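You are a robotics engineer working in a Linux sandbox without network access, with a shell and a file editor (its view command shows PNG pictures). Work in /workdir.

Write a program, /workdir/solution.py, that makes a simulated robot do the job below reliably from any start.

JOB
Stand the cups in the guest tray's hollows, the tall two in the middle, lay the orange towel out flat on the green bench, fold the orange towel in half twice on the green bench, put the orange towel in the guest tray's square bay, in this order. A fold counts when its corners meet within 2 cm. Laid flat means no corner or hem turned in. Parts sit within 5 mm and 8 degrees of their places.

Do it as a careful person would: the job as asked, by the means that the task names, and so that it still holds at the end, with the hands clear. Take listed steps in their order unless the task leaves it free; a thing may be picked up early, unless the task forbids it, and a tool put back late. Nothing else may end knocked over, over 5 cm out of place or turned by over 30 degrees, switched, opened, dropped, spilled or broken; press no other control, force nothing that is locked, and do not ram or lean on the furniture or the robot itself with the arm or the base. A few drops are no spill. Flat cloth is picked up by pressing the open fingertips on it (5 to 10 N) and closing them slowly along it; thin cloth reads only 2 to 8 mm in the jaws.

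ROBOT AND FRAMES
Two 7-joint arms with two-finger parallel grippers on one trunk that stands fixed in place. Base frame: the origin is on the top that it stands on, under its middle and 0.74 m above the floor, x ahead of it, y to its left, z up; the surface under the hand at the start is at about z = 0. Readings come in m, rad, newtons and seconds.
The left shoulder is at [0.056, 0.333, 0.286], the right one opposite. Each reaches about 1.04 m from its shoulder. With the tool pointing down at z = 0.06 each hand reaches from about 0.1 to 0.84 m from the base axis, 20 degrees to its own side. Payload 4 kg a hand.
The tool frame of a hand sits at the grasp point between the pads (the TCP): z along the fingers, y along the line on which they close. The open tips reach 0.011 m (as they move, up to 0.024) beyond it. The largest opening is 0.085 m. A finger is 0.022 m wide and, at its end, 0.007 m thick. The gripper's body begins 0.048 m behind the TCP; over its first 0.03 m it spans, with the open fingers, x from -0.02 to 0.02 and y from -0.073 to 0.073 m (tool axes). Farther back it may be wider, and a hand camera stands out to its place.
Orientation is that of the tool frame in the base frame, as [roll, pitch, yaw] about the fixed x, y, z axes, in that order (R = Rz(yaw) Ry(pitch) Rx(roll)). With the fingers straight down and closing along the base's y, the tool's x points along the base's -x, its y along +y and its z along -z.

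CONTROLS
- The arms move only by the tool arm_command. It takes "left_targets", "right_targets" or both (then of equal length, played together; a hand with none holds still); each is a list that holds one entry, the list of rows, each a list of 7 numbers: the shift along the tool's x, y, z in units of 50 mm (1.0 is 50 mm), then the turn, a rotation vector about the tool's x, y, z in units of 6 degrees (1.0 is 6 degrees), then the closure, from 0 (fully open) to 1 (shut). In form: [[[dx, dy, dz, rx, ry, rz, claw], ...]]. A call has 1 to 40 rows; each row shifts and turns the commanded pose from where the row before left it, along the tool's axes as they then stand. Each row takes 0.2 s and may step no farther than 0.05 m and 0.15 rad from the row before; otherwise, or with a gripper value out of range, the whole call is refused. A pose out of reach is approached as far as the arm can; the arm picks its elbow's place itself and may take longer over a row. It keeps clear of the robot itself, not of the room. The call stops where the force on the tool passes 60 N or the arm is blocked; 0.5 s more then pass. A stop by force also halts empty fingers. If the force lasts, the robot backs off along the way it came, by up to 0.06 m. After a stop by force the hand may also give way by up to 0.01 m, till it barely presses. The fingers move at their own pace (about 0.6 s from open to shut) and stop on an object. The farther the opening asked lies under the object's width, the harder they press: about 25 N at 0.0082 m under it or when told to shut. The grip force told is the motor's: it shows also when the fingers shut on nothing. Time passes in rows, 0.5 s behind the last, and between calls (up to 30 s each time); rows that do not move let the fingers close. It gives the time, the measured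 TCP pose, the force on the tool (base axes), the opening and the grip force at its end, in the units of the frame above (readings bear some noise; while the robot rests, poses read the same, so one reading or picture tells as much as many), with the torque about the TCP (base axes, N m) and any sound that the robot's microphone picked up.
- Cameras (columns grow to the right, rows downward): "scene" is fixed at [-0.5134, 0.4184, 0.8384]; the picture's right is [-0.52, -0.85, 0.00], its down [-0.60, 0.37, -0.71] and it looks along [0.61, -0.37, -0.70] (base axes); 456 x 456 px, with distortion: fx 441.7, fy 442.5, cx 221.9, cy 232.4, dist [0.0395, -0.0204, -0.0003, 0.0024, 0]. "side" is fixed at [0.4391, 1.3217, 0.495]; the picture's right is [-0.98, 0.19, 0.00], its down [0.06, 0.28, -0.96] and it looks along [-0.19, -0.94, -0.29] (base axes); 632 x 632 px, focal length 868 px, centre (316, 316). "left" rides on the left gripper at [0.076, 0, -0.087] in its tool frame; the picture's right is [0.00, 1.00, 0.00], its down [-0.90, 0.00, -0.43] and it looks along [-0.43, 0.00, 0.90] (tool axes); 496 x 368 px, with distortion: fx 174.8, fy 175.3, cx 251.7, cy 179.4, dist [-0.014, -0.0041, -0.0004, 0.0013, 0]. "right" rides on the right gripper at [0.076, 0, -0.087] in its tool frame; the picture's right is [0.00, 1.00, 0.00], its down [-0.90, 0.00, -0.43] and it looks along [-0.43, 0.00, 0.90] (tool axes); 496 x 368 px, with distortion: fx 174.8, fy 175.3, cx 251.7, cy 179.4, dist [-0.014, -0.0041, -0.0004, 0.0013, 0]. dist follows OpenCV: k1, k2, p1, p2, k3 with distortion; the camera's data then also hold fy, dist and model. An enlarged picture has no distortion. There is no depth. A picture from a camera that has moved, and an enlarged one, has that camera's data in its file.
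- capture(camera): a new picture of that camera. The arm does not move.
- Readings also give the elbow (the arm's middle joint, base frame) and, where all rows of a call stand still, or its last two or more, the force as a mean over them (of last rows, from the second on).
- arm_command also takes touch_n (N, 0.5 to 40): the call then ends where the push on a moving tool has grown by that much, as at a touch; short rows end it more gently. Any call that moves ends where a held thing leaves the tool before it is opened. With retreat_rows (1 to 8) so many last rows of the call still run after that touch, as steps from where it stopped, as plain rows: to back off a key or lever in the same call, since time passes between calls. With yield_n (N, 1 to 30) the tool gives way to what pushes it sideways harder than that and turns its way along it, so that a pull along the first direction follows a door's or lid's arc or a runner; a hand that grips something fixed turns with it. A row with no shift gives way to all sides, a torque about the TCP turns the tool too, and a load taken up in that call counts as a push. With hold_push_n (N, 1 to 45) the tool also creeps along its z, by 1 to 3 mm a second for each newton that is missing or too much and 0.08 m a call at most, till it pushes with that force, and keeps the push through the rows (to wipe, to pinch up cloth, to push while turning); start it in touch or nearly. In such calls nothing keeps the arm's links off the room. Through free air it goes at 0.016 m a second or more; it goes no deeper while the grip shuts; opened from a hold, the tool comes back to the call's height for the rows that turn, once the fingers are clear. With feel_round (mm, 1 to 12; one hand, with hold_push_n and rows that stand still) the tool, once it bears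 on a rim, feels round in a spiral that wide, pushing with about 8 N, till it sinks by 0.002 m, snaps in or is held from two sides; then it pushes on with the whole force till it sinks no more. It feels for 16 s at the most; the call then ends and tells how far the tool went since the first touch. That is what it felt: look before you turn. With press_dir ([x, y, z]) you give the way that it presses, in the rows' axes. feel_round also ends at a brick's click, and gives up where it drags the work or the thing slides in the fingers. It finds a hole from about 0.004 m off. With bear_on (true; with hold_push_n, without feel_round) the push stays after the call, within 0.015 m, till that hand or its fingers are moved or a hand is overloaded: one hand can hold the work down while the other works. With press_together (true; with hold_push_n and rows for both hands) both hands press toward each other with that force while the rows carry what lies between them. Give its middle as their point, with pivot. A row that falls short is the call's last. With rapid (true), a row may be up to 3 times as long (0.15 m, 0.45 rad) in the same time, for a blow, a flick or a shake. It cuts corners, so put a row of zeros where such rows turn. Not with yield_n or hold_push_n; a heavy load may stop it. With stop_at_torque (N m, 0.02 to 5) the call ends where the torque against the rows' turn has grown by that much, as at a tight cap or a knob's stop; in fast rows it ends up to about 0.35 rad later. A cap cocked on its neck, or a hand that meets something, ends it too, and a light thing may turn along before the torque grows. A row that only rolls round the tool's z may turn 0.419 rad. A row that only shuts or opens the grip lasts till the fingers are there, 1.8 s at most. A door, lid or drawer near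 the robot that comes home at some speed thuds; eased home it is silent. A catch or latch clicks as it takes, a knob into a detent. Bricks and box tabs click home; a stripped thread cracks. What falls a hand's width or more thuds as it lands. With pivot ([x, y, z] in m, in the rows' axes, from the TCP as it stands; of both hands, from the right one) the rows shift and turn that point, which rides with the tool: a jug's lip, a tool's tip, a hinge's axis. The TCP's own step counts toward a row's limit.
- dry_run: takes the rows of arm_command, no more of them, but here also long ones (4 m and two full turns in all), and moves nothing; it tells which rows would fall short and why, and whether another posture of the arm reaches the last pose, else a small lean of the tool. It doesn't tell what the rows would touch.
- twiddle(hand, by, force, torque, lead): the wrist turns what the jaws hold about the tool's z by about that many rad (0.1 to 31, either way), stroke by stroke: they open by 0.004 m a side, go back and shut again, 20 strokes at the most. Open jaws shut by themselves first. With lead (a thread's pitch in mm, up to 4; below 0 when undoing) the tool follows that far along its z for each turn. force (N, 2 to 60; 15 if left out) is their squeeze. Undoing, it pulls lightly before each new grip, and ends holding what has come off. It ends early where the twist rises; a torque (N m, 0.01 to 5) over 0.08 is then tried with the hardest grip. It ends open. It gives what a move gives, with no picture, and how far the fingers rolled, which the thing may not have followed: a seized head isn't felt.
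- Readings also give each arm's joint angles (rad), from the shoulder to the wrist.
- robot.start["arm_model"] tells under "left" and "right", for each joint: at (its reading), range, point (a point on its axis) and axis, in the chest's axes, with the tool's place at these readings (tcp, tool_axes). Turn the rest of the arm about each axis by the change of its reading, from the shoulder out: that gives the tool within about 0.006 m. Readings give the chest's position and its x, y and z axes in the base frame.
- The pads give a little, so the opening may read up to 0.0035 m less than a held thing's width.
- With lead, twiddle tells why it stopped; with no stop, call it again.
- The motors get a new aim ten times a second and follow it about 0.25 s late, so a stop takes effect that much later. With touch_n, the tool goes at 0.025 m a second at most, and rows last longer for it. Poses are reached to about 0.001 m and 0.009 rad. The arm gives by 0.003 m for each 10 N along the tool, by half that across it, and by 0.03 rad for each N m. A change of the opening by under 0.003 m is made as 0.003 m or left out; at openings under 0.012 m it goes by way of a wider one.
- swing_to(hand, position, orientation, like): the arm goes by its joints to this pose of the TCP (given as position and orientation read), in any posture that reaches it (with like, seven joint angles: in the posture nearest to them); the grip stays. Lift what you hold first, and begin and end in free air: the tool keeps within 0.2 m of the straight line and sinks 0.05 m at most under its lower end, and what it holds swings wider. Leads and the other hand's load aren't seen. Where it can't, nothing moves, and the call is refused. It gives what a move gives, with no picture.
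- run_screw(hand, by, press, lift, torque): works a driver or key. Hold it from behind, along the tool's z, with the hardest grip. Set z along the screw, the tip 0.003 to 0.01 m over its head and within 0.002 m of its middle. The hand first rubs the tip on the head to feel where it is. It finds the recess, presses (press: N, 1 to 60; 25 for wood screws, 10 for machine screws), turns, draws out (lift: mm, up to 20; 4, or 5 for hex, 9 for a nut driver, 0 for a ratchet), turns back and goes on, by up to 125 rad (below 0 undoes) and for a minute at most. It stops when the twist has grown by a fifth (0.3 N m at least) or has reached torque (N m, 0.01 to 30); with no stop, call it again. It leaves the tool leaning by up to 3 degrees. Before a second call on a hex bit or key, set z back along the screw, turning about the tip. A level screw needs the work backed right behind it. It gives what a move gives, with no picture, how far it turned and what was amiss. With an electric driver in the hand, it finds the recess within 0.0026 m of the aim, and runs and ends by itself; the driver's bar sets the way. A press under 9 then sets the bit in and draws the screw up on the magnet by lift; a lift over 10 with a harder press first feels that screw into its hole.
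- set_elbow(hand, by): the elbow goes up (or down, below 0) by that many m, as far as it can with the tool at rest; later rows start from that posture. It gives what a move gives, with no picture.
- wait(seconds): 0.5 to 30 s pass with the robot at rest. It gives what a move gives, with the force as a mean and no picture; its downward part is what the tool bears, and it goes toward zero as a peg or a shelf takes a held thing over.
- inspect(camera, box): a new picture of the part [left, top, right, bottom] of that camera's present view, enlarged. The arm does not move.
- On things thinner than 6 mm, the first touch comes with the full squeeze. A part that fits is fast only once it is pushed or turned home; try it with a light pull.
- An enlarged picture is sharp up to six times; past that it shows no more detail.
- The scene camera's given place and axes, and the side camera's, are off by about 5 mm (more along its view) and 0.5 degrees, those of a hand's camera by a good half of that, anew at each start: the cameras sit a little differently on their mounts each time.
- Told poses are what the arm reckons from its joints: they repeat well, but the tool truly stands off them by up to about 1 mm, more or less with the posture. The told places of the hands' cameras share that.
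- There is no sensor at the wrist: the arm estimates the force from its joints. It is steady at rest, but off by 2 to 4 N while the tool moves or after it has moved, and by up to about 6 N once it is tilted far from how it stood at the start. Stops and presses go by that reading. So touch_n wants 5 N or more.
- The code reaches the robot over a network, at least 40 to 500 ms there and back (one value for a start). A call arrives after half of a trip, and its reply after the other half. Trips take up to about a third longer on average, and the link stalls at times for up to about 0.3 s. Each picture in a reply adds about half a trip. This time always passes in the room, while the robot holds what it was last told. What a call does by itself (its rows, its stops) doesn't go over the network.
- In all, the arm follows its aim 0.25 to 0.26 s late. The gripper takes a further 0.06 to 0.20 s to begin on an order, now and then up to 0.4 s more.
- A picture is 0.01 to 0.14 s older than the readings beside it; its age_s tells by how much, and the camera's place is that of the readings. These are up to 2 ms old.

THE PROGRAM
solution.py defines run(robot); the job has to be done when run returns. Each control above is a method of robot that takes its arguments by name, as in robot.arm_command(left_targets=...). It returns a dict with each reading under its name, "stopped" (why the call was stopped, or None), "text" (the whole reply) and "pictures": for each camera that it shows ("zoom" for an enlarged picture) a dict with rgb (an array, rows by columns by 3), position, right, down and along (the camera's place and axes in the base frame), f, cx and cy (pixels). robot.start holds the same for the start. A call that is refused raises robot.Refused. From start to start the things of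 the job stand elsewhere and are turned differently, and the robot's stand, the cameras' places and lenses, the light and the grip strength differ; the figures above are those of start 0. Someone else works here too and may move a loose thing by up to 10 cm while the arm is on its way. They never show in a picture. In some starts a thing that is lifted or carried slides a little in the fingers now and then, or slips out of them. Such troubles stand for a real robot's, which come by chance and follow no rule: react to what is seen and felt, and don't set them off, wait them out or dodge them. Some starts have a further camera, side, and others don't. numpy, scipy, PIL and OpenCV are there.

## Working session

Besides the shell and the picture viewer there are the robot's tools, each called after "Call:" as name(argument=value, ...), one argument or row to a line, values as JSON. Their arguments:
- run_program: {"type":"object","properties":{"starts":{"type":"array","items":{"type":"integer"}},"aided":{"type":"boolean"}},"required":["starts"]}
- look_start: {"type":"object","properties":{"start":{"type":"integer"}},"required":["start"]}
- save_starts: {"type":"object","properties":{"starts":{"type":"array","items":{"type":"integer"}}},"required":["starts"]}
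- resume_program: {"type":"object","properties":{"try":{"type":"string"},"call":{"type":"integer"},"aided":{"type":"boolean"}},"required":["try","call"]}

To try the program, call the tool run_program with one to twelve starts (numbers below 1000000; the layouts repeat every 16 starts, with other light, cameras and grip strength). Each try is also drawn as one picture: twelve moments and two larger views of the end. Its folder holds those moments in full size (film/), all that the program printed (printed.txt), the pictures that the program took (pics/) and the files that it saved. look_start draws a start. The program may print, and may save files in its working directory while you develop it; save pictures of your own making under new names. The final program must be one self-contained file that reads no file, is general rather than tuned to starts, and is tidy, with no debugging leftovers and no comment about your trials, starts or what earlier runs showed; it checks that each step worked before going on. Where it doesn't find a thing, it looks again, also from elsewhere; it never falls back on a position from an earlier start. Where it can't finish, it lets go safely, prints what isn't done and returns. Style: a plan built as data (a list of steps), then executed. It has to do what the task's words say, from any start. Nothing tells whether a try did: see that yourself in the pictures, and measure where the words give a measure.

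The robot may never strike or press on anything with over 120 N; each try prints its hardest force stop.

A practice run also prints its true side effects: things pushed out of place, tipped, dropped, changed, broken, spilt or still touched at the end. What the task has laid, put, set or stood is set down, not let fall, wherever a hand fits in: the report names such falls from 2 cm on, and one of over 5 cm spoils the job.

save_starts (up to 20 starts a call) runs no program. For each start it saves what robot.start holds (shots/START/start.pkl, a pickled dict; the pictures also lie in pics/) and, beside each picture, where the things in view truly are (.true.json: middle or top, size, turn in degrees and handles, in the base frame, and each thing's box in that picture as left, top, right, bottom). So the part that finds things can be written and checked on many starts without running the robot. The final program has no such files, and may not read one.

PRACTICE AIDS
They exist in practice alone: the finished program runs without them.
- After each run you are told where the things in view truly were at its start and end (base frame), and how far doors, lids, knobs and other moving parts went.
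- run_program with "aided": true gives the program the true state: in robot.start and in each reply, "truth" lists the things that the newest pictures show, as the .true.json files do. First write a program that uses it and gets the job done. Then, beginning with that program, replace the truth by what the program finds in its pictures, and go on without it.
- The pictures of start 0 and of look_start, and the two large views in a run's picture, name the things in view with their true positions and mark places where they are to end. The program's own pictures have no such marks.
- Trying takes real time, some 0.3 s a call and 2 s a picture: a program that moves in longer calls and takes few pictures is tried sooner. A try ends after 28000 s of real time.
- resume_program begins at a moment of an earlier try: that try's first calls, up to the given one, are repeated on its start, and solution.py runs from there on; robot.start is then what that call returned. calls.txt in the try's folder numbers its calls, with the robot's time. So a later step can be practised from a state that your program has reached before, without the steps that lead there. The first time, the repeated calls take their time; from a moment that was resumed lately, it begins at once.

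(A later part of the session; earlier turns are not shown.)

```bash
cd /workdir; cat src/10_core.py src/40_cloth.py
```

```text
"""Sets out a guest tray: cups into its hollows, the towel laid flat, folded twice and put in its bay."""
from dataclasses import dataclass, replace
from functools import cached_property, lru_cache
from itertools import permutations, product
from typing import Callable

import cv2
import numpy as np
from scipy import ndimage
from scipy.optimize import least_squares
from scipy.spatial.transform import Rotation

HANDS = ("left", "right")
SIDE = {"left": 1.0, "right": -1.0}
OTHER = {"left": "right", "right": "left"}

# The robot (m, rad).
MAX_OPENING = 0.085
UPPER_ARM, FOREARM, WRIST_TO_TCP = 0.42, 0.314, 0.31
WRIST_RANGE = (0.272, 0.715)         # distance from shoulder to wrist at which an arm moves freely
TURN_RANGE = (0.15, 6.1)             # heading from the arm's own bearing, toward its own side
LEAST_BEND = 0.15                    # of the wrist; straighter, it may flip over
ELBOW_SWING = 0.45                   # twist of the forearm from which on the elbow counts as swung out
ABOVE = 0.11                         # height of the fingertips that clears all that stands on the bench
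LEAST_GAP = 0.008                    # between the two arms
FAR_LIMIT = 0.64                     # beyond this x the hands keep as little of themselves as they can
LEANS = np.radians([0, 3, -3, 6, -6, 9, -9, 12, -12, 15, -15, 18, -18])
FINGERS_DOWN = np.diag([-1.0, 1.0, -1.0])
FINGER = np.array([(0.006, 0.003, back, 0.005) for back in (0.005, 0.015, 0.025, 0.035)]  # from the tip: x, out, back, radius
                  + [(0.005, 0.013, 0.044, 0.01), (0.005, 0.025, 0.052, 0.01), (0.013, 0.01, 0.057, 0.008)])
CAMERA_PLACE = np.array([0.076, 0.0, -0.087])
CAMERA_AXES = np.array([[0.0, 1.0, 0.0], [-0.9026, 0.0, -0.4305], [-0.4305, 0.0, 0.9026]]).T


class Trouble(Exception):
    """A move or a step that did not work out."""


def unit(v):
    return np.asarray(v, float) / np.linalg.norm(v)


def dist(a, b):
    return float(np.linalg.norm(np.asarray(a) - np.asarray(b)))


def bearing(v):
    return float(np.arctan2(v[1], v[0]))


def toward(angle):
    return np.array([np.cos(angle), np.sin(angle)])


def leftward(v):
    return np.array([-v[1], v[0]])


def wrap(angle, period=2 * np.pi):
    return (angle + period / 2) % period - period / 2


def at_height(xy, z):
    xy = np.asarray(xy, float)
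    return np.concatenate([xy, np.full(xy.shape[:-1] + (1,), z)], axis=-1)


def tip_reach(opening):
    """How far the fingertips stand beyond the TCP at this opening."""
    return 0.0238 - 0.0128 * (opening / MAX_OPENING) ** 3


def elbow_offset(wrist):
    """Where the raised elbow is, for a wrist at this offset from the shoulder."""
    reach = np.linalg.norm(wrist)
    along = (UPPER_ARM ** 2 - FOREARM ** 2 + reach ** 2) / (2 * reach)
    return along * wrist / reach + np.sqrt(max(UPPER_ARM ** 2 - along ** 2, 0)) * unit([0, 0, 1] - wrist * wrist[2] / reach ** 2)


# ---------------------------------------------------------------- moving

@dataclass(frozen=True, eq=False)
class Pose:
    """A hand with its fingers down, by the place of its fingertips. The camera looks at them toward `heading` and
    the jaws close across it; `lean` carries the wrist toward the heading and `roll` to the right of it."""
    xy: np.ndarray
    z: float
    heading: float = 0.0
    opening: float = MAX_OPENING
    lean: float = 0.0
    roll: float = 0.0

    @cached_property
    def axes(self):
        heading, lean, roll = (cv2.Rodrigues(turn)[0] for turn in np.diag(np.float64([self.roll, self.lean, self.heading]))[::-1])
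        return heading @ lean @ roll @ FINGERS_DOWN

    @cached_property
    def position(self):
        """Where the TCP is."""
        return at_height(self.xy, self.z) - tip_reach(self.opening) * self.axes[:, 2]

    def but(self, **changes):
        return replace(self, **changes)

    def shifted(self, by=(0.0, 0.0), up=0.0):
        return replace(self, xy=self.xy + np.asarray(by), z=self.z + up)

    def drawn_back(self, z):
        """This pose, drawn back along the fingers till their tips are at height z."""
        return self.shifted(self.axes[:2, 2] * (z - self.z) / self.axes[2, 2], z - self.z)

    def turned(self, halves):
        """The same grip, with the hand turned by so many half turns."""
        sign = -1 if halves % 2 else 1
        return replace(self, heading=self.heading + halves * np.pi, lean=sign * self.lean, roll=sign * self.roll)

    @cached_property
    def balls(self):
        """Balls (x, y, z, radius) that fill the hand behind its fingers, the camera and the wrist."""
        knuckle = 0.026 + 0.28 * self.opening
        balls = np.array([[0, knuckle, -0.065, 0.025], [0, -knuckle, -0.065, 0.025], [*CAMERA_PLACE, 0.03],
                          [0.05, 0.02, -0.145, 0.03], [0.05, -0.02, -0.145, 0.03], [-0.038, 0, -0.115, 0.022],
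                          [0, 0, -0.11, 0.045],
                          [0, 0, -0.17, 0.048], [0, 0, -0.24, 0.052], [0, 0, -WRIST_TO_TCP, 0.06]])
        balls[:, :3] = self.position + balls[:, :3] @ self.axes.T
        return balls

    @cached_property
    def finger_balls(self):
        """Balls that fill the fingers."""
        balls = np.vstack([(FINGER + [0, self.opening / 2, 0, 0]) * [i, j, -1, 1] for i, j in product((1, -1), repeat=2)])
        balls[:, :3] = at_height(self.xy, self.z) + balls[:, :3] @ self.axes.T
        return balls

    def blend(self, other, f):
        return Pose(**{name: (1 - f) * getattr(self, name) + f * getattr(other, name) for name in self.__dataclass_fields__})


class Rig:
    """The robot's arms, and the left hand's camera."""

    def __init__(self, robot):
        self.robot = robot
        self.state = dict(robot.start)
        chest = np.array(self.state["chest position"])
        self.shoulder = {h: np.array([0.06, 0.33 * SIDE[h], 0.0]) + chest for h in HANDS}
        self.lens = robot.start["pictures"].get("left")
        self.mount = np.zeros(6)
        self.aim, self.pose = {}, {}
        for h in HANDS:
            self._take_reading(h, min(self.width(h), MAX_OPENING))

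    def measured(self, hand):
        return (np.array(self.state[hand + "_position"], float),
                Rotation.from_euler("xyz", self.state[hand + "_orientation"]).as_matrix())

    def width(self, hand):
        return self.state[hand + "_width"]

    def force(self, hand):
        return np.array(self.state[hand + "_force"], float)

    def read_pose(self, hand):
        return self._pose_at(hand, self.pose[hand].opening)

    def _pose_at(self, hand, opening):
        position, axes = self.measured(hand)
        heading, lean, roll = Rotation.from_matrix(axes @ FINGERS_DOWN).as_euler("ZYX")
        tips = position + tip_reach(opening) * axes[:, 2]
        wound = bearing(position - self.shoulder[hand]) + SIDE[hand] * (np.pi - self.state[hand + "_joint angles"][6])
        return Pose(tips[:2], tips[2], wound + wrap(heading - wound), opening, lean, roll)

    def _take_reading(self, hand, opening):
        self.aim[hand], self.pose[hand] = self.measured(hand), self._pose_at(hand, opening)

    def wrist_offset(self, hand, pose):
        return pose.position - WRIST_TO_TCP * pose.axes[:, 2] - self.shoulder[hand]

    def wrist_turn(self, hand, pose):
        return SIDE[hand] * (pose.heading - bearing(self.wrist_offset(hand, pose)))

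    def wrist_bend(self, hand, pose):
        """How far the fingers point inward from the line of the forearm."""
        out = self.wrist_offset(hand, pose)
        forearm, level = out - elbow_offset(out), unit([out[0], out[1], 0])
        return np.arctan2(forearm @ level, -forearm[2]) - np.arctan2(pose.axes[:, 2] @ level, -pose.axes[2, 2])

    def reaches(self, hand, pose):
        return (WRIST_RANGE[0] - 1e-6 <= np.linalg.norm(self.wrist_offset(hand, pose)) <= WRIST_RANGE[1] + 1e-6
                and TURN_RANGE[0] <= self.wrist_turn(hand, pose) <= TURN_RANGE[1] and self.wrist_bend(hand, pose) > LEAST_BEND)

    def leaned(self, hand, pose):
        """This pose with the least lean at which the arm reaches it, or None."""
        tries = (pose.but(lean=pose.lean + lean) for lean in LEANS)
        return next((p for p in tries if self.reaches(hand, p)), None)

    @lru_cache(maxsize=2000)
    def arm_balls(self, hand, pose):
        """Balls that fill the hand and the forearm."""
        out = self.wrist_offset(hand, pose)
        forearm = self.shoulder[hand] + np.linspace(out, elbow_offset(out), 7)[1:]
        return np.vstack([pose.balls, at_height(forearm, 0.052)])

    def gap(self, left, right):
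        """The room between the two arms in these poses."""
        a, b = self.arm_balls("left", left), self.arm_balls("right", right)
        return (np.linalg.norm(a[:, None, :3] - b[:, :3], axis=-1) - a[:, 3:] - b[:, 3]).min()

    def keep_apart(self, ways):
        """Whether the arms stay clear of each other as they come to their ways and go along them together."""
        left, right = (ways[h][0].but(z=ABOVE) for h in HANDS)
        coming = self.way_over("right", self.parked("right", right.heading), right)
        return all(self.gap(*pair) > LEAST_GAP for pair in (*zip(ways["left"], ways["right"]), *product([left], coming)))

    def fits(self, hand, way):
        """Each way to turn these poses by half turns and lean them so that the arm reaches them all, with its cost."""
        for halves in range(-3, 4):
            poses = [p.turned(halves) for p in way]
            if all(-0.5 < self.wrist_turn(hand, p) < 7 for p in poses):
                poses = [self.leaned(hand, p) for p in poses]
                if all(poses):
                    far_side = max((p.balls[:, 0] + p.balls[:, 3]).max() for p in poses) - FAR_LIMIT
                    yield (max(abs(p.lean) for p in poses) + 20 * max(far_side, 0)
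                           + 0.02 * abs(poses[0].heading - self.pose[hand].heading)), poses

    def fit(self, hand, way):
        """The easiest of these, or None."""
        return min(self.fits(hand, way), key=lambda fit: fit[0], default=(None, None))[1]

    def easiest_pair(self, choices, join=lambda ways: ways):
        """Of each hand's (cost, poses), the cheapest two that keep the arms apart, or None.
        `join` adapts the two ways to each other."""
        pairs = []
        for (cost, left), (other_cost, right) in product(choices["left"], choices["right"]):
            gap = self.gap(left[0], right[0])
            if gap > LEAST_GAP:
                pairs.append((cost + other_cost + max(0.025 - gap, 0), {"left": left, "right": right}))
        joined = (join(ways) for _, ways in sorted(pairs, key=lambda pair: pair[0])[:200])
        return next((ways for ways in joined if self.keep_apart(ways)), None)

    def fit_all(self, ways):
        """These ways of one or both hands, fitted to the arms."""
        if len(ways) == 2:
            fitted = self.easiest_pair({h: list(self.fits(h, way)) for h, way in ways.items()})
        else:
            fitted = {h: self.fit(h, way) for h, way in ways.items()}
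        if not (fitted and all(fitted.values())):
            raise Trouble("the hands do not get there")
        return fitted

    def _poses(self, ways, step):
        poses = {h: [self.pose[h]] for h in ways}
        for goals in zip(*ways.values()):
            legs = [(poses[h][-1], goal) for h, goal in zip(ways, goals)]
            count = max(max(dist(a.position, b.position) / step,
                            dist((a.heading, a.lean, a.roll), (b.heading, b.lean, b.roll)) / 0.125) for a, b in legs)
            count = max(1, int(np.ceil(count - 1e-6)))
            for h, (a, b) in zip(ways, legs):
                poses[h] += [a.blend(b, (i + 1) / count) for i in range(count)]
        return {h: p[1:] for h, p in poses.items()}

    def _rows(self, hand, poses):
        position, axes = self.aim[hand]
        rows = []
        for pose in poses:
            shift = axes.T @ (pose.position - position) / 0.05
            turn = Rotation.from_matrix(axes.T @ pose.axes).as_rotvec() / np.radians(6)
            claw = np.clip(1 - pose.opening / MAX_OPENING, 0, 1)
            rows.append([float(v) for v in (*shift, *turn, claw)])
            position, axes = pose.position, pose.axes
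        return [rows]

    def call(self, control, **arguments):
        try:
            reply = getattr(self.robot, control)(**arguments)
        except self.robot.Refused as refusal:
            raise Trouble(f"{control} was refused ({refusal})")
        self.state.update(reply)
        note_reply(self, control, reply)  # DEV
        return reply

    def move(self, ways, step=0.04, pressing=False, **options):
        """Take each hand through its list of poses, together. Returns True where a touch or a lost
        load ended the move early; raises Trouble where an arm was blocked or fell short."""
        poses = self._poses(ways, step)
        for first in range(0, len(next(iter(poses.values()))), 40):
            part = {h: p[first:first + 40] for h, p in poses.items()}
            reply = self.call("arm_command", **{h + "_targets": self._rows(h, p) for h, p in part.items()}, **options)
            astray = max(dist(self.measured(h)[0], p[-1].position) for h, p in part.items()) > 0.012
            for h, p in part.items():
                if reply["stopped"] or astray:
                    self._take_reading(h, p[-1].opening)
                else:
                    self._arrive(h, p[-1], 0.0 if pressing else 0.5)
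            if reply["stopped"] and "blocked" not in reply["stopped"]:
                return True
            if reply["stopped"] or astray:
                raise Trouble("an arm did not get to its pose")
        return False

    def _arrive(self, hand, goal, share):
        """Keep track of the pose that the robot aims at, which the next rows start from."""
        position, axes = self.measured(hand)
        lag = Rotation.from_matrix(goal.axes.T @ axes).as_rotvec()
        self.aim[hand] = (goal.position + share * (position - goal.position),
                          goal.axes @ Rotation.from_rotvec(share * lag).as_matrix())
        self.pose[hand] = goal

    def go(self, hand, *poses, **options):
        return self.move({hand: list(poses)}, **options)

    def within_reach(self, hand, pose):
        """This pose, shifted toward the shoulder or away from it as far as the arm needs."""
        out = self.wrist_offset(hand, pose)
        limits = np.sqrt(np.maximum(np.square(WRIST_RANGE) - out[2] ** 2, 0))
        return pose.shifted(unit(out[:2]) * np.clip(np.hypot(*out[:2]), *limits) - out[:2])

    def upright(self, hand, pose):
        """This pose without its lean, under the same place of the wrist."""
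        return pose.but(xy=(self.shoulder[hand] + self.wrist_offset(hand, pose))[:2], lean=0.0, roll=0.0)

    def round_shoulder(self, hand, start, end, f, wider=0.0):
        """The pose at share f of the way from start to end, with the wrist on a curve round the shoulder."""
        a, b = (self.wrist_offset(hand, p)[:2] for p in (start, end))
        out = (1 - f) * np.hypot(*a) + f * np.hypot(*b) + wider * np.sin(np.pi * f)
        pose = start.blend(end, f)
        wrist = out * toward((1 - f) * bearing(a) + f * bearing(b))
        return self.within_reach(hand, pose.shifted(wrist - self.wrist_offset(hand, pose)[:2]))

    def way_over(self, hand, start, goal):
        """The way from one pose to another, upright and over everything on the bench."""
        ends = [p.but(z=max(p.z, ABOVE)) for p in (start, goal)]
        way = [self.round_shoulder(hand, *ends, f) for f in np.linspace(0, 1, 6)]
        if abs(goal.heading - start.heading) > 1:
            way[1:-1] = [self.within_reach(hand, self.upright(hand, p)) for p in way[1:-1]]
        return way + [goal]

    def travel(self, goals):
        self.move({h: self.way_over(h, self.pose[h], goal) for h, goal in goals.items()}, step=0.042)
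        for h in goals:
            self.raise_elbow(h)

    def raise_elbow(self, hand):
        """Bring the elbow back over the arm if it has swung out."""
        if abs(self.state[hand + "_joint angles"][4]) > ELBOW_SWING:
            self.call("set_elbow", hand=hand, by=0.3)
            self._take_reading(hand, self.pose[hand].opening)

    def parked(self, hand, heading):
        return Pose(np.array([0.38, 0.48 * SIDE[hand]]), 0.22, SIDE[hand] * np.clip(SIDE[hand] * heading, 0.7, 6.3))

    def park(self, hand):
        goal = self.parked(hand, self.pose[hand].heading)
        if dist(self.pose[hand].position, goal.position) > 0.01:
            self.travel({hand: goal})

    def approach(self, goals):
        """Travel so that the hands do their turning while they are well apart."""
        self.park("right")
        if "right" not in goals:
            return self.travel(goals)
        left = goals.get("left", self.parked("left", self.pose["left"].heading))
        self.travel({"left": left, "right": self.parked("right", goals["right"].heading)})
        self.travel({"right": goals["right"]})

    def unwind(self, hand):
        """Bring the arm to the posture that all moves reckon with: shoulder forward, elbow up."""
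        angles = self.state[hand + "_joint angles"]
        if angles[1] < -0.3 or angles[5] < 0 or max(abs(angles[2]), abs(angles[4])) > 2.2:
            angle = np.clip(bearing(self.wrist_offset(hand, self.pose[hand])), -0.6, 0.6)
            ready = Pose(self.shoulder[hand][:2] + 0.38 * toward(angle), 0.3, angle + SIDE[hand] * 1.0)
            self.call("swing_to", hand=hand, position=ready.position.tolist(), like=[-angle, 0.4, 0, 1.5, 0, 1.3, np.pi - 1.0],
                      orientation=Rotation.from_matrix(ready.axes).as_euler("xyz").tolist())
            self._take_reading(hand, self.pose[hand].opening)

    def look_from(self, xy, z, turn=None):
        """Hold the left hand open over this place, or as near as it gets. `turn` is its heading from the arm's bearing."""
        if turn is None:
            turn = np.clip(self.wrist_turn("left", self.pose["left"]), 0.3, 5.9)
        self.park("right")
        self.unwind("left")
        self.travel({"left": self.within_reach("left", Pose(np.asarray(xy), z, bearing(xy - self.shoulder["left"][:2]) + turn))})

    def picture(self):
        return Picture(self.call("capture", camera="left")["pictures"]["left"], self.mount)

    def close_up(self, points):
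        """An enlarged picture that holds these points."""
        self.lens = self.lens or self.picture().data
        position, axes = self.measured("left")
        seen = (points - position - axes @ CAMERA_PLACE) @ axes @ CAMERA_AXES
        pixels = [self.lens["cx"], self.lens["cy"]] + self.lens["f"] * seen[:, :2] / np.maximum(seen[:, 2:], 0.02)
        size = np.array(self.lens["rgb"].shape[1::-1])
        low = np.clip(pixels.min(0), 0, size - 40)
        high = np.clip(pixels.max(0), low + 40, size)
        return Picture(self.call("inspect", camera="left", box=[int(v) for v in (*low, *high)])["pictures"]["zoom"], self.mount)


# ---------------------------------------------------------------- pictures

class Picture:
    """A picture with its camera. `mount` corrects the camera's told place (m) and axes (rad)."""

    def __init__(self, data, mount=None):
        self.data = data
        self.rgb = np.asarray(data["rgb"], np.float32)
        self.axes = np.stack([data["right"], data["down"], data["along"]], axis=1).astype(float)
        self.position = np.array(data["position"], float)
        if mount is not None:
            self.position = self.position + self.axes @ mount[:3]
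            self.axes = self.axes @ Rotation.from_rotvec(mount[3:]).as_matrix()
        self.focal = np.array([data["f"], data.get("fy", data["f"])])
        self.centre = np.array([data["cx"], data["cy"]])

    def project(self, points):
        seen = (points - self.position) @ self.axes
        depth = np.maximum(seen[..., 2], 1e-3)
        x, y = np.clip(seen[..., 0] / depth, -2, 2), np.clip(seen[..., 1] / depth, -2, 2)
        if self.data.get("dist") is not None:
            k1, k2, p1, p2, k3 = self.data["dist"]
            r2 = x * x + y * y
            k = 1 + r2 * (k1 + r2 * (k2 + r2 * k3))
            x, y = (x * k + 2 * p1 * x * y + p2 * (r2 + 2 * x * x), y * k + p1 * (r2 + 2 * y * y) + 2 * p2 * x * y)
        return self.centre + self.focal * np.stack([x, y], axis=-1)

    def on_plane(self, pixels, z):
        """Where pixels of an enlarged picture lie at height z."""
        rays = at_height((pixels - self.centre) / self.focal, 1.0) @ self.axes.T
        return (self.position + rays * ((z - self.position[2]) / rays[..., 2])[..., None])[..., :2]

    def sample(self, points):
        """The colours at a grid of points, and which of these are in the picture."""
        pixels = self.project(points).astype(np.float32)
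        inside = np.all((pixels >= 1) & (pixels <= np.array(self.rgb.shape[1::-1]) - 2), axis=-1)
        colours = cv2.remap(self.rgb, pixels[..., 0], pixels[..., 1], cv2.INTER_LINEAR, borderMode=cv2.BORDER_REPLICATE)
        return colours, inside


def redness(rgb):
    return np.log((rgb[..., 0] + 3) / (rgb[..., 1] + 3))


def yellowness(rgb):
    return np.log((rgb[..., 1] + 3) / (rgb[..., 2] + 3))


class TopView:
    """A picture laid out on the plane at height z: rows run along x, columns along y."""

    def __init__(self, picture, centre, half, z, cell=0.001):
        self.picture, self.cell = picture, cell
        self.origin = np.asarray(centre, float) - half
        counts = np.round(2 * np.broadcast_to(half, 2) / cell).astype(int) + 1
        self.grid = self.origin + cell * np.stack(np.indices(counts), axis=-1)
        self.rgb, self.seen = picture.sample(at_height(self.grid, z))
        smooth = cv2.GaussianBlur(self.rgb, (0, 0), 0.8)
        red, yellow = redness(smooth), yellowness(smooth)
        green = self.seen & (red < 0.08) & (red > -0.25) & (yellow - red > 0.13)
        self.bench = np.median(smooth[green], axis=0) if green.sum() > 200 else np.array([130.0, 140.0, 118.0])
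        self.red = red - redness(self.bench)
        self.yellow = yellow - yellowness(self.bench)

    def place(self, cells):
        return self.origin + self.cell * np.asarray(cells, float)

    def value(self, field, xy):
        cells = (np.asarray(xy) - self.origin) / self.cell
        return ndimage.map_coordinates(np.asarray(field, np.float32), np.moveaxis(cells, -1, 0), order=1)


def square(centre, half, z):
    return at_height(centre + half * np.array([[1, 1], [1, -1], [-1, -1], [-1, 1]]), z)


def disc(radius):
    return cv2.getStructuringElement(cv2.MORPH_ELLIPSE, (2 * radius + 1, 2 * radius + 1))


def opened(mask, radius):
    return cv2.morphologyEx(mask.astype(np.uint8), cv2.MORPH_OPEN, disc(radius)) > 0


# ---------------------------------------------------------------- handling cloth

LAYER = 0.0012                       # thickness of one layer of the towel
PRESS = 0.003                        # how far under the touch the fingertips aim, for about 6 N
CLOSING = 0.007                      # how far the jaws close in one row of a pinch


def together(ways, index):
    return {h: way[index] for h, way in ways.items()}


def press_on(rig, poses, layers, depth):
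    """Bring the fingertips down on so many layers of cloth; gives the poses that press `depth` under the touch."""
    rig.approach({h: p.but(z=ABOVE) for h, p in poses.items()})
    rig.move({h: [p.but(z=layers * LAYER + above) for above in (0.018, 0.006, -0.0027)] for h, p in poses.items()}, pressing=True)
    return {h: p.but(z=rig.read_pose(h).z - depth) for h, p in poses.items()}


def pinch(rig, grips, stays, layers=1, depth=PRESS, closing=CLOSING, roll=1.0):
    """Press the open fingertips on the cloth and close them along it; gives the hands that then hold it.
    `stays` points to the finger that stays in place, or is zero where both move."""
    rows = round(max(p.opening for p in grips.values()) / closing)
    ways = {}
    for h, start in press_on(rig, grips, layers, depth).items():
        shut = start.shifted(stays[h] * start.opening / 2).but(opening=0.0, roll=roll * start.roll)
        ways[h] = ([start.blend(shut, f) for f in np.linspace(0, 1, rows + 1)]
                   + [shut.shifted(up=up) for up in (depth, depth + 0.002, 0.01, 0.025)])
    rig.move(ways)
    note('HELD', [rig.width(h) for h in grips]); show(rig, 'pinched')  # DEV
    return [h for h in grips if holds(rig, h, layers)]


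def holds(rig, hand, layers=1):
    return rig.width(hand) > LAYER * (layers - 0.6)


def smooth_out(rig, openings, stays, layers=1):
    """Let go with the fingertips pressed on the cloth, which draws the pinched ridge flat."""
    rows = max(4, round(max(openings.values()) / 0.009))
    ways = {}
    for h, opening in openings.items():
        shut = rig.pose[h].but(z=layers * LAYER - 0.0012)
        apart = shut.shifted(-stays[h] * opening / 2).but(opening=opening)
        ways[h] = [shut.blend(apart, f) for f in np.linspace(0, 1, rows + 1)] + [apart.shifted(up=up) for up in (0.002, 0.02, 0.08)]
    rig.move(ways)
    show(rig, 'released')  # DEV


def inner_fingers(grips):
    """For each hand, the way to its finger that is nearer to the other hand."""
    middle = np.mean([p.xy for p in grips.values()], axis=0)
    across = {h: leftward(toward(p.heading)) for h, p in grips.items()}
    return {h: across[h] * np.sign(across[h] @ (middle - p.xy)) for h, p in grips.items()}


def both_fingers(grips):
    return {h: np.zeros(2) for h in grips}
```

```bash
cd /workdir; cat src/45_spread.py src/30_outline.py
```

```text
# ---------------------------------------------------------------- laying the towel flat

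PINCH = 0.035                        # opening of the jaws for a pinch of one layer
HANG = 0.305                         # height from which the towel hangs free by an edge
HANG_BY_CORNER = 0.41
LAYING = ((0.0, 0.275), (0.02, 0.254), (0.085, 0.236), (0.135, 0.19), (0.295, 0.03), (0.305, 0.028))  # run, height
LANDING = ((0.0, 0.0, 0.02), (-0.008, 0.012, 0.002), (0.02, 0.0, 0.002))  # onward, inward, height


def spots_near(outline, index, heading):
    """Grips near a tip of the outline that have cloth under and between both fingers, with their costs."""
    pad = np.array(list(product((-0.009, -0.003, 0.003, 0.009), (PINCH / 2 + 0.002, PINCH / 2 + 0.008))))
    between = np.array(list(product((-0.009, 0, 0.009), np.linspace(-PINCH / 2, PINCH / 2, 7))))
    offsets = 0.003 * np.array(list(product(range(-18, 19), repeat=2)))
    places = outline.line[index] + offsets[np.argsort(np.linalg.norm(offsets, axis=1))]
    spots = []
    for turn in np.radians(range(-75, 76, 15)):
        axes = np.array([toward(heading + turn), leftward(toward(heading + turn))])
        covered = [outline.cover(places[:, None] + part @ axes) for part in (between, pad, -pad)]
        good = places[(covered[0] > 0.95) & (covered[1] > 0.7) & (covered[2] > 0.7)]
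        spots += [(dist(place, outline.line[index]) + 0.006 * abs(turn), Pose(place, 0.0, heading + turn, PINCH))
                  for place in good[:41:40]]
    return sorted(spots, key=lambda spot: spot[0])


@dataclass
class Edge:
    """An edge of the towel to lift it by: the outline's points at its ends, by hand."""
    outline: Outline
    ends: dict
    inward: np.ndarray
    clean: bool

    @property
    def middle(self):
        return self.outline.line[list(self.ends.values())].mean(axis=0)

    @property
    def along(self):
        return unit(self.outline.line[self.ends["left"]] - self.outline.line[self.ends["right"]])

    @property
    def heading(self):
        return bearing(self.along) - np.pi / 2

    @property
    def onward(self):
        """Whether the edge gets laid away from the robot (1) or toward it (-1), so that the same face stays up."""
        return -np.sign(self.inward @ toward(self.heading))

    def spots(self, hand):
        if not self.clean:
            return spots_near(self.outline, self.ends[hand], self.heading)
        end, along = self.outline.line[self.ends[hand]], -SIDE[hand] * self.along
        return [(deeper, Pose(end + (0.025 + deeper) * along + (0.012 + deeper / 2) * self.inward, 0.0, self.heading, PINCH))
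                for deeper in (0.0, 0.009, 0.018)]

    def way(self, hand, grip, centre):
        """The poses of one hand: pinch, turn the edge square to the robot, hang, lay down."""
        half = dist(*self.outline.line[list(self.ends.values())]) / 2 - 0.04
        start = centre - [0.2 if self.onward > 0 else -0.165, 0]
        across = leftward(toward(grip.heading))
        shut = grip.shifted(-SIDE[hand] * np.sign(across @ self.along) * across * self.clean * PINCH / 2).but(opening=0.0)
        turning = [Pose((1 - f) * self.middle + f * start + SIDE[hand] * half * leftward(toward((1 - f) * self.heading)),
                        0.11 + f * (HANG - 0.11), grip.heading - f * self.heading, 0.0, (1 - f) * grip.lean)
                   for f in np.linspace(0, 1, 4)]
        return [grip, shut] + turning + [turning[-1].shifted([self.onward * run, 0]).but(z=z) for run, z in LAYING]


@dataclass
class Laid:
    """What the hands know of the edge that they laid down last."""
    middle: np.ndarray
    onward: float
    trusted: bool                    # it was a single hem, and laying it once more is worth a try

    def is_same(self, edge):
        return dist(edge.middle, self.middle) < 0.06


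def likely_edges(outline, laid):
    """The outline's edges, those first that most likely are one hem from corner to corner."""
    edges = []
    for cost, first, last in rank_edges(outline):
        a, b = outline.line[first], outline.line[last]
        ends = dict(zip(("right", "left"), sorted((first, last), key=lambda i: bearing(outline.line[i] + [0.1, 0]))))
        edge = Edge(outline, ends, leftward(unit(b - a)), cost < 0.012 and dist(a, b) > 0.25)
        if laid and laid.is_same(edge):
            cost += -0.01 if laid.trusted else 0.04
        edges.append((cost + 0.003 * edge.clean * abs(edge.heading), edge))
    return [edge for _, edge in sorted(edges, key=lambda pair: pair[0])]


def held_apart(ways, span):
    """These ways, with the hands so far apart from the lift on."""
    middles = [(p.xy + q.xy) / 2 for p, q in zip(*ways.values())]
    return {h: way[:2] + [p.but(xy=m + span / 2 * unit(p.xy - m)) for p, m in zip(way[2:], middles[2:])] for h, way in ways.items()}


def plan_spread(rig, edge, centre, allowed):
    """The cheapest pair of ways for this edge that keeps the arms apart, or None."""
    choices = {h: [] for h in HANDS}
    for h in HANDS:
        spots = [spot for spot in edge.spots(h) if allowed(spot[1])][:10]
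        for (cost, grip), lean in product(spots, (0, 0.12, -0.12, 0.24, -0.24)):
            choices[h] += [(cost + 0.04 * effort, way) for effort, way in rig.fits(h, edge.way(h, grip.but(lean=lean), centre))]
    slack = 0.006 if edge.clean else 0.0
    return rig.easiest_pair(choices, lambda ways: held_apart(ways, dist(ways["left"][1].xy, ways["right"][1].xy) + slack))


def spread(job, edge, ways):
    """Lift the towel by both ends of an edge, draw that edge taut and lay the towel down, dragging it out."""
    rig, grips = job.rig, together(ways, 0)
    holding = pinch(rig, grips, inner_fingers(grips) if edge.clean else both_fingers(HANDS))
    if len(holding) < 2:
        job.missed += [grips[h].xy for h in HANDS if h not in holding]
        return smooth_out(rig, {h: 0.04 for h in HANDS}, inner_fingers(grips))
    hem = edge.clean and max(rig.width(h) for h in HANDS) < 2.3 * LAYER
    job.towel_left = job.work, 0.2
    again = job.laid is not None and job.laid.is_same(edge)
    job.missed, job.laid = [], Laid((ways["left"][-1].xy + ways["right"][-1].xy) / 2, edge.onward, hem and not again)
    rig.move({h: way[2:6] for h, way in ways.items()}, step=0.035)
    show(rig, 'hang')  # DEV
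    if not edge.clean and all(holds(rig, h) for h in HANDS):
        rig.move({h: way[5:6] for h, way in held_apart(ways, 0.29).items()}, step=0.003, touch_n=6)
        ways = held_apart(ways, dist(rig.pose["left"].xy, rig.pose["right"].xy) - 0.002)
        note('SPAN', dist(rig.pose["left"].xy, rig.pose["right"].xy))  # DEV
    holding = [h for h in HANDS if holds(rig, h)]
    if len(holding) == 2:
        rig.move({h: way[6:] for h, way in ways.items()}, step=0.025)
        rig.move({h: [way[-1].shifted([edge.onward * onward, -SIDE[h] * inward]).but(z=z) for onward, inward, z in LANDING]
                  for h, way in ways.items()}, step=0.008)
        smooth_out(rig, {h: PINCH for h in HANDS}, inner_fingers(rig.pose))
    elif holding:
        job.laid = None
        rig.park(OTHER[holding[0]])
        rig.go(holding[0], *held_apart(ways, 0.001)[holding[0]][6:], step=0.025)
        smooth_out(rig, {holding[0]: PINCH}, both_fingers(holding))


def hang_out(job, tips):
    """Lift the towel by its top layer at one of these tips, so that it falls open, and lay it down at length."""
    rig, towel = job.rig, job.towel
    start = job.work - [0.23, 0]
    for index, hand in product(tips, ("right", "left")):
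        outward = -towel.inward(index)
        spots = [spot for _, spot in spots_near(towel, index, bearing(outward) + np.pi / 2) if job.allows(spot)]
        if not spots:
            continue
        grip = spots[0].but(opening=PINCH - 0.004)
        shut = grip.but(opening=0.0)
        hanging = shut.but(xy=start, z=HANG_BY_CORNER, heading=grip.heading - wrap(bearing(outward)))
        laying = ((0.02, 0.36), (0.08, 0.32), (0.36, 0.016), (0.38, 0.006))
        way = rig.fit(hand, [grip, shut.but(z=0.2), shut.blend(hanging, 0.5).but(xy=job.work, z=0.36), hanging]
                      + [hanging.shifted([run, 0]).but(z=z) for run, z in laying])
        if way:
            break
    else:
        raise Trouble("no hand gets to a corner of the towel")
    if pinch(rig, {hand: way[0]}, both_fingers([hand])):
        job.missed, job.laid, job.open_corner, job.towel_left = [], None, None, (job.work, 0.22)
        rig.go(hand, *way[1:], step=0.03)
    else:
        job.missed.append(grip.xy)
    smooth_out(rig, {hand: PINCH}, both_fingers([hand]))


def free_corner(job, corner):
    """Lift a corner that is turned in till it springs open, lay it down outward and stroke it flat."""
    rig, inward = job.rig, unit(job.towel.centre - corner)
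    grip = Pose(corner + 0.04 * inward, 0.0, bearing(inward), PINCH)
    way = [grip] + [grip.shifted(run * inward).but(z=z, opening=0.0) for run, z in (
        (0.0, 0.04), (0.004, 0.022), (0.024, 0.003), (-0.012, 0.002), (-0.06, 0.002))]
    fits = [(cost, h, poses) for h in HANDS for cost, poses in rig.fits(h, way)]
    if not fits:
        raise Trouble("no hand gets to the towel's corner")
    _, hand, way = min(fits, key=lambda fit: fit[0] + 0.05 * (fit[1] == "right"))
    if pinch(rig, {hand: way[0]}, both_fingers([hand])):
        rig.go(hand, *way[1:-1], step=0.008)
    smooth_out(rig, {hand: PINCH}, both_fingers([hand]))
    rig.go(hand, way[1].but(z=0.03), way[1].but(z=0.003), way[-1], way[-1].but(z=0.05), step=0.012)


def lies_flat(job):
    """Whether the towel shows its full square. The more it has been handled, the more waviness is let pass."""
    towel, slack = job.towel, min(max(job.passes - 4, 0) / 5, 1.0)
    return (towel.area > 0.0715 - 0.001 * slack and towel.lacks.max() < 0.009 + 0.004 * slack
            and towel.sides.min() > 0.26 - 0.008 * slack)


def flatten(job):
    """One go at the towel: free a corner if no more is amiss, else spread it by an edge, else shake it out by a corner."""
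    towel, job.folds = job.towel, 0
    job.passes += 1
    job.idle = 0 if towel.area > job.most_seen + 0.003 else job.idle + 1
    job.most_seen = max(job.most_seen, towel.area)
    if towel.area > 0.0705 and 0.009 < towel.lacks.max() < 0.032 and job.freed < 2:
        job.freed, job.idle = job.freed + 1, 0
        note('FREE')  # DEV
        return free_corner(job, towel.corners[towel.lacks.argmax()])
    job.freed = 0
    if towel.area > 0.024 or job.open_corner is None:
        for edge in likely_edges(towel, job.laid) if job.idle < 3 or job.missed else []:
            ways = plan_spread(job.rig, edge, job.work, job.allows)
            if ways:
                job.open_corner = None
                seen_plan(job, edge, ways)  # DEV
                return spread(job, edge, ways)
    sharpness = towel.angles(14) if job.open_corner is None else np.linalg.norm(towel.line - job.open_corner, axis=1)
    job.most_seen = 0.0
    note('HANGOUT')  # DEV
    hang_out(job, sorted(towel.tips(), key=lambda index: sharpness[index]))

# ---------------------------------------------------------------- seeing the towel

TOWEL_SIDE = 0.275


class Outline:
    """The towel's outline on a top view, counter-clockwise in steps of 2 mm."""

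    def __init__(self, view, mask):
        self.view, self.mask = view, mask
        self.area = mask.sum() * view.cell ** 2
        self.centre = view.grid[mask].mean(axis=0)
        self.whole = not (ndimage.binary_dilation(mask, iterations=3) & ~ndimage.binary_erosion(view.seen)).any()
        contours, _ = cv2.findContours(mask.astype(np.uint8), cv2.RETR_EXTERNAL, cv2.CHAIN_APPROX_NONE)
        line = view.place(max(contours, key=len)[:, 0, ::-1])
        if cv2.contourArea(line.astype(np.float32), True) < 0:
            line = line[::-1]
        line = ndimage.gaussian_filter1d(line, 1.0, axis=0, mode="wrap")
        line = np.vstack([line, line[:1]])
        run = np.concatenate([[0], np.cumsum(np.linalg.norm(np.diff(line, axis=0), axis=1))])
        self.line = np.stack([np.interp(np.arange(0, run[-1], 0.002), run, line[:, k]) for k in (0, 1)], axis=1)

    def angles(self, steps):
        """The inner angle at each point of the outline, between the points so many steps before and after."""
        ahead, behind = np.roll(self.line, -steps, 0) - self.line, np.roll(self.line, steps, 0) - self.line
        return (np.arctan2(behind[:, 1], behind[:, 0]) - np.arctan2(ahead[:, 1], ahead[:, 0])) % (2 * np.pi)

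    def tips(self):
        """Indices of the points where the outline comes to a tip."""
        angle = (self.angles(7) + self.angles(14)) / 2
        sharpest = ndimage.minimum_filter1d(angle, 21, mode="wrap")
        return np.flatnonzero((angle == sharpest) & (angle < np.radians(140)))

    def inward(self, index):
        near = self.line[np.arange(index - 16, index + 17) % len(self.line)]
        return unit(near.mean(axis=0) - self.line[index])

    def stretch(self, first, last):
        return self.line[np.arange(first, first + (last - first) % len(self.line) + 1) % len(self.line)]

    @cached_property
    def quad(self):
        return fit_quad(self.line)

    @cached_property
    def corners(self):
        """The points of the outline that are nearest to the quad's corners."""
        return self.line[np.linalg.norm(self.line[:, None] - self.quad, axis=-1).argmin(axis=0)]

    @property
    def sides(self):
        return np.linalg.norm(np.roll(self.corners, -1, 0) - self.corners, axis=1)

    @property
    def lacks(self):
        """For each corner of the quad, how far short of it the cloth ends."""
        return np.linalg.norm(self.corners - self.quad, axis=1)

    def cover(self, points):
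        """The share of each row of points that lies on cloth."""
        return self.view.value(self.mask, points).mean(axis=-1)


def find_towel(view, tray):
    """The outline of the largest orange patch on the bench or the tray, or None. The wood is near that colour, so over
    the tray only a full orange counts."""
    strong = opened((view.red > 0.45) & (view.yellow > 0.1) & view.seen, max(1, round(0.004 / view.cell)))
    weak = (view.red > 0.24) & (view.yellow > -0.05) & view.seen
    wood = tray.covers(view.grid, 0.012)
    weak &= ~wood | (ndimage.binary_dilation(strong, disc(max(1, round(0.003 / view.cell)))) & (view.red > 0.42))
    ground = wood | (np.abs(view.red - view.yellow) < 0.12) & (np.abs(view.red) < 0.12)
    labels, count = ndimage.label(opened(weak, 1))
    seeds = np.bincount(labels[strong], minlength=count + 1)[1:] * view.cell ** 2
    for label in 1 + np.argsort(-seeds)[:np.sum(seeds > 0.003)]:
        mask = ndimage.binary_fill_holes(labels == label)
        round_it = (cv2.dilate(np.uint8(mask), disc(round(0.015 / view.cell))) > 0) & ~mask & view.seen
        if ground[round_it].mean() > 0.4:
            return Outline(view, mask)
    return None


TOWEL_VANTAGES = ((0.42, -0.12), (0.4, 0.15), (0.35, -0.35), (0.25, -0.05), (0.45, 0.4))


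def towel_from(job, spot, half, z):
    """The towel's outline in an enlarged picture round this spot, or None."""
    job.rig.look_from(np.array([min(spot[0] + 0.02, 0.5), max(spot[1], -0.15)]), 0.33, 0.7)
    picture = job.rig.close_up(square(spot, half, 0.0))
    towel = find_towel(TopView(picture, spot, half + 0.03, z), job.tray)
    if towel and towel.area < 0.035 and not job.folds:
        return find_towel(TopView(picture, spot, half + 0.03, 0.012), job.tray)
    return towel


def look_at_towel(job):
    """Take the towel's whole outline: where it was left, or else wherever it is found."""
    z = 0.002 + 0.002 * job.folds
    for spot, half in [job.towel_left] * bool(job.towel_left) + [(np.array(spot), 0.32) for spot in TOWEL_VANTAGES]:
        towel = towel_from(job, spot, half, z)
        for _ in range(2):
            if towel and (half > 0.25 or not towel.whole):
                half = 0.2
                towel = towel_from(job, towel.centre, half, z)
        if towel and towel.whole:
            job.towel, job.towel_left = towel, (towel.centre, 0.2)
            seen_towel(job)  # DEV
            return
    raise Trouble("the towel is nowhere to be seen")


def rank_edges(outline):
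    """Pairs of tips, likeliest first, that may be the two ends of one hem."""
    tips, angle = outline.tips(), outline.angles(14)
    ranked = []
    for first, last in permutations(tips, 2):
        a, b = outline.line[first], outline.line[last]
        between, span = outline.stretch(first, last), dist(a, b)
        if span < 0.15 or 0.002 * len(between) > 1.6 * span:
            continue
        inward = (between - a) @ leftward(unit(b - a))
        crooked = 0.5 * np.abs(inward).mean() + 2.5 * np.maximum(inward, 0).mean()
        blunt = sum(max(0.0, angle[i] - np.radians(95)) for i in (first, last))
        misfit = max(0.4 * (TOWEL_SIDE - span), 2 * (span - TOWEL_SIDE - 0.008), 0)
        ranked.append((crooked + 0.03 * blunt + misfit, first, last))
    return sorted(ranked)


def fit_quad(line):
    """The four corners, counter-clockwise, where straight lines along an outline's four sides meet."""
    corners = cv2.boxPoints(cv2.minAreaRect((1000 * line).astype(np.float32))).astype(float) / 1000
    if cv2.contourArea(corners.astype(np.float32), True) < 0:
        corners = corners[::-1]
    for band in (0.03, 0.012, 0.006):
        sides = []
        for a, b in zip(corners, np.roll(corners, -1, 0)):
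            along = (line - a) @ unit(b - a) / dist(a, b)
            near = line[(along > 0.12) & (along < 0.88) & (np.abs((line - a) @ leftward(unit(b - a))) < band)]
            if len(near) < 10:
                near = np.array([a, b])
            dx, dy, x, y = cv2.fitLine((1000 * near).astype(np.float32), cv2.DIST_L1, 0, 0.01, 0.001).ravel()
            sides.append([-dy, dx, (dx * y - dy * x) / 1000])
        sides = np.array(sides, float)
        corners = np.array([np.linalg.lstsq(sides[[k - 1, k], :2], sides[[k - 1, k], 2], rcond=None)[0] for k in range(4)])
    return corners
```

```bash
cd /workdir; cat src/50_fold.py src/60_plan.py
```

```text
# ---------------------------------------------------------------- folding the towel

AHEAD, LEFT = np.eye(2)
BITE = 0.036                         # how far inside a hem the finger that pins the cloth comes down
CLEAR = 0.014                        # how far outside it the finger that sweeps it up does
ARC = 0.057                          # how high a hem rises over the ends of its way
FOLDING = ((0.2, 0.132), (0.17, 0.116), (0.12, 0.102), (0.06, 0.054), (0.02, 0.02), (0.0, 0.012))  # run to go, height


def from_side(quad, way):
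    """The quad's corners, starting with those of the side that faces this way."""
    return np.roll(quad, -np.argmax((quad + np.roll(quad, -1, 0)) @ way), 0)


def hem_grip(point, inward, layers):
    """Open jaws astride a hem, one finger on the cloth and the other, a little lower, on the bench."""
    opening = BITE + CLEAR
    return Pose(point + inward * (BITE - opening / 2), 0.0, bearing(inward) + np.pi / 2, opening, roll=-layers * 0.001 / opening)


def let_fall(rig, hands, way, wipe, opening=0.03):
    """Open the jaws, and wipe what they held over toward `way` with the finger that is behind it."""
    apart = {h: rig.pose[h].shifted(way * 0.003).but(opening=opening) for h in hands}
    rig.move({h: [rig.pose[h].blend(p, 0.5), p, p, p.shifted(way * wipe, 0.004), p.shifted(way * wipe).but(z=0.06),
                  p.shifted(way * wipe).but(z=0.11)] for h, p in apart.items()}, step=0.015)


def fold_once(job):
    """Both hands lift the middle line till the halves hang side by side, and lay them down together."""
    rig, way = job.rig, AHEAD * (job.laid.onward if job.laid else -1)
    a, b, c, d = from_side(job.towel.quad, -LEFT)
    ends = {"right": (a + b) / 2, "left": (c + d) / 2}
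    line = unit(ends["left"] - ends["right"])
    back = leftward(line) * np.sign(leftward(line) @ -way)
    crease, ways = job.work + 0.065 * way, {}
    for h in HANDS:
        grip = Pose(ends[h] - SIDE[h] * 0.02 * line + 0.004 * back, 0.0, bearing(line), 0.036)
        last = Pose(crease + SIDE[h] * (dist(*ends.values()) / 2 - 0.02) * LEFT, 0.0, np.pi / 2, 0.0)
        laying = [last.shifted(-way * run).but(z=z) for run, z in FOLDING]
        ways[h] = [grip, grip.but(opening=0.0).blend(laying[0], 0.3).but(z=0.08)] + laying + [laying[-1].shifted(0.04 * way)]
    ways = rig.fit_all(ways)
    if len(pinch(rig, together(ways, 0), both_fingers(HANDS))) < 2:
        return smooth_out(rig, {h: 0.04 for h in HANDS}, both_fingers(HANDS))
    job.folds, job.laid, job.towel_left = 1, Laid(crease, way[0], False), (job.work, 0.18)
    rig.move({h: poses[1:3] for h, poses in ways.items()}, step=0.025)
    rig.move({h: poses[3:-1] for h, poses in ways.items()}, step=0.02)
    let_fall(rig, ways, way, 0.035)


def fold_again(job):
    """The left hand turns the strip's end that is near the tray over onto its far end, like a page."""
    rig, share = job.rig, 0.5 + 0.1 * job.laid.onward
    a, b, c, d = from_side(job.towel.quad, LEFT)
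    inward, outward = leftward(unit(b - a)), leftward(unit(c - d))
    grip = hem_grip(a + share * (b - a), inward, 2)
    start = grip.shifted(inward * grip.opening / 2).but(z=0.02, opening=0.0)
    end = Pose((c + d) / 2 + (share - 0.5) * dist(a, b) * unit(c - d) - outward * (BITE + 0.01), 0.016,
               grip.heading + wrap(bearing(outward) - bearing(inward)), 0.0)
    arc = [start.blend(end, (1 - np.cos(t)) / 2).shifted(up=ARC * np.sin(t)) for t in np.linspace(0, np.pi, 17)[1:]]
    stroke = [end.shifted(outward * run).but(z=z) for run, z in ((-0.035, 0.08), (-0.035, 0.03), (-0.035, 0.012), (0.04, 0.009), (0.04, 0.08))]
    way = rig.fit_all({"left": [grip] + arc + stroke})["left"]
    if not pinch(rig, {"left": way[0]}, {"left": inward}, 2):
        rig.go("left", rig.pose["left"].but(z=0.01))
        return let_fall(rig, ["left"], -inward, 0.03)
    job.folds, job.open_corner = 2, c if job.laid.onward > 0 else d
    job.towel_left = (a + b + 3 * c + 3 * d) / 8, 0.14
    rig.go("left", *way[1:-len(stroke)], step=0.02)
    gaps(rig, 'laid')  # DEV
    let_fall(rig, ["left"], 0 * outward, 0.0)
    rig.go("left", *way[-len(stroke):], step=0.015)


def carry_to_bay(job):
    """Take the packet by its fold and draw it over the tray's rim into the bay."""
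    rig, quad = job.rig, job.towel.quad
    way = max(TRAY_SIDES @ job.tray.axes, key=lambda side: side @ LEFT)
    a, b, c, d = from_side(quad, way)
    inward = leftward(unit(b - a))
    grip = hem_grip((a + b) / 2, inward, 4)
    lifted = grip.shifted(inward * grip.opening / 2 + 0.02 * way).but(z=0.045, opening=0.0, roll=0.0)
    end = Pose(job.tray.bay + way * (dist(a + b, c + d) / 4 - 0.029), 0.021, grip.heading + wrap(bearing(-way) - bearing(inward)), 0.0)
    poses = rig.fit_all({"left": [grip, lifted] + [end.shifted(-way * run).but(z=z) for run, z in (
        (0.2, 0.055), (0.08, 0.05), (0.02, 0.027), (0, 0.021))]})["left"]
    if not pinch(rig, {"left": poses[0]}, {"left": inward}, 4):
        rig.go("left", rig.pose["left"].but(z=0.012))
        return let_fall(rig, ["left"], -inward, 0.02)
    job.towel_left = job.tray.bay, 0.14
    gaps(rig, 'pinched')  # DEV
    rig.go("left", *poses[1:], step=0.02)
    gaps(rig, 'laid')  # DEV
    let_fall(rig, ["left"], way, 0.02, 0.026)


def has_size(towel, length, width, over):
    """Whether the outline is a rectangle of this size, none of whose sides is more than `over` too long."""
    excess = np.sort(np.linalg.norm(towel.quad - np.roll(towel.quad, 1, 0), axis=1)) - [width, width, length, length]
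    return excess.min() > -0.016 and excess.max() < over


def folded_once(job):
    return job.folds == 1 and has_size(job.towel, TOWEL_SIDE, TOWEL_SIDE / 2, 0.03)


def folded_twice(job):
    return job.folds == 2 and has_size(job.towel, TOWEL_SIDE / 2, TOWEL_SIDE / 2, 0.03)


def lies_in_bay(job):
    return folded_twice(job) and job.tray.in_bay(job.towel.line, 0.0).all()

# ---------------------------------------------------------------- the plan

class Job:
    """The robot, and what it knows of the things."""

    def __init__(self, robot):
        self.rig = Rig(robot)
        self.tray = None
        self.seated, self.loose = [], []
        self.towel = None            # its outline at the last look
        self.towel_left = None       # middle and half size of the square that it was left in
        self.folds = 0
        self.laid = None
        self.open_corner = None      # where the corners of the folded towel meet
        self.missed = []             # places where a pinch caught nothing
        self.passes = self.idle = self.freed = 0
        self.most_seen = 0.0

    @property
    def work(self):
        """The place on the bench, beside the tray, where the towel is laid out."""
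        return np.array([min(0.43, self.tray.centre[0] + 0.04), min(0.0, self.tray.centre[1] - 0.31)])

    def allows(self, grip):
        return not self.tray.covers(grip.xy, 0.03) and all(dist(grip.xy, place) > 0.009 for place in self.missed)


@dataclass(frozen=True)
class Step:
    name: str
    look: Callable                   # takes in the things
    done: Callable                   # whether they are as the step is to leave them
    act: Callable                    # makes one attempt
    tries: int
    ready: Callable = None           # whether an attempt can start from them; if not, the towel is laid flat anew


LAY_FLAT = Step("lay the towel flat", look_at_towel, lies_flat, flatten, 14)
PLAN = [
    Step("stand the cups in the tray", look_at_cups, lambda job: len(job.seated) == len(HOLLOWS), seat_a_cup, 12),
    LAY_FLAT,
    Step("fold the towel in half", look_at_towel, folded_once, fold_once, 3, lambda job: job.folds == 0 and lies_flat(job)),
    Step("fold it in half again", look_at_towel, folded_twice, fold_again, 3, folded_once),
    Step("put it in the tray's bay", look_at_towel, lies_in_bay, carry_to_bay, 3, folded_twice),
]
RESTARTS = 0


def recover(rig):
    """After a move that went wrong: open the hands, raise them and bring the arms to their usual posture."""
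    for h in HANDS:
        try:
            apart = rig.pose[h].but(opening=min(rig.width(h) + 0.016, MAX_OPENING))
            if apart.z < HOVER - 0.005:
                rig.go(h, apart, apart, apart, apart.drawn_back(HOVER))
            rig.unwind(h)
        except Trouble as trouble:
            print(f"clearing the {h} hand: {trouble}")


def carry_out(job, step, seen):
    """Look and act till the step is done; tells whether it is. `seen` says that the last look still holds."""
    for tries_left in range(step.tries, -1, -1):
        try:
            if not seen:
                step.look(job)
            seen = False
            if step.done(job):
                return True
            if not tries_left or step.ready and not step.ready(job):
                return False
            step.act(job)
        except Trouble as trouble:
            print(f"{step.name}: {trouble}")
            note('TROUBLE', step.name, trouble)  # DEV
            recover(job.rig)
    return False


def run(robot):
    job = Job(robot)
    recover(job.rig)
    index, restarts, last = 0, RESTARTS, None
    while index < len(PLAN):
        step = PLAN[index]
        if carry_out(job, step, seen=last is not None and last.look is step.look):
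            note('DONE', step.name)  # DEV
            index, last = index + 1, step
        elif step.ready and restarts:
            index, restarts, last = PLAN.index(LAY_FLAT), restarts - 1, None
        else:
            break
    recover(job.rig)
    print("not done: " + "; ".join(step.name for step in PLAN[index:]) if index < len(PLAN) else "done")
```

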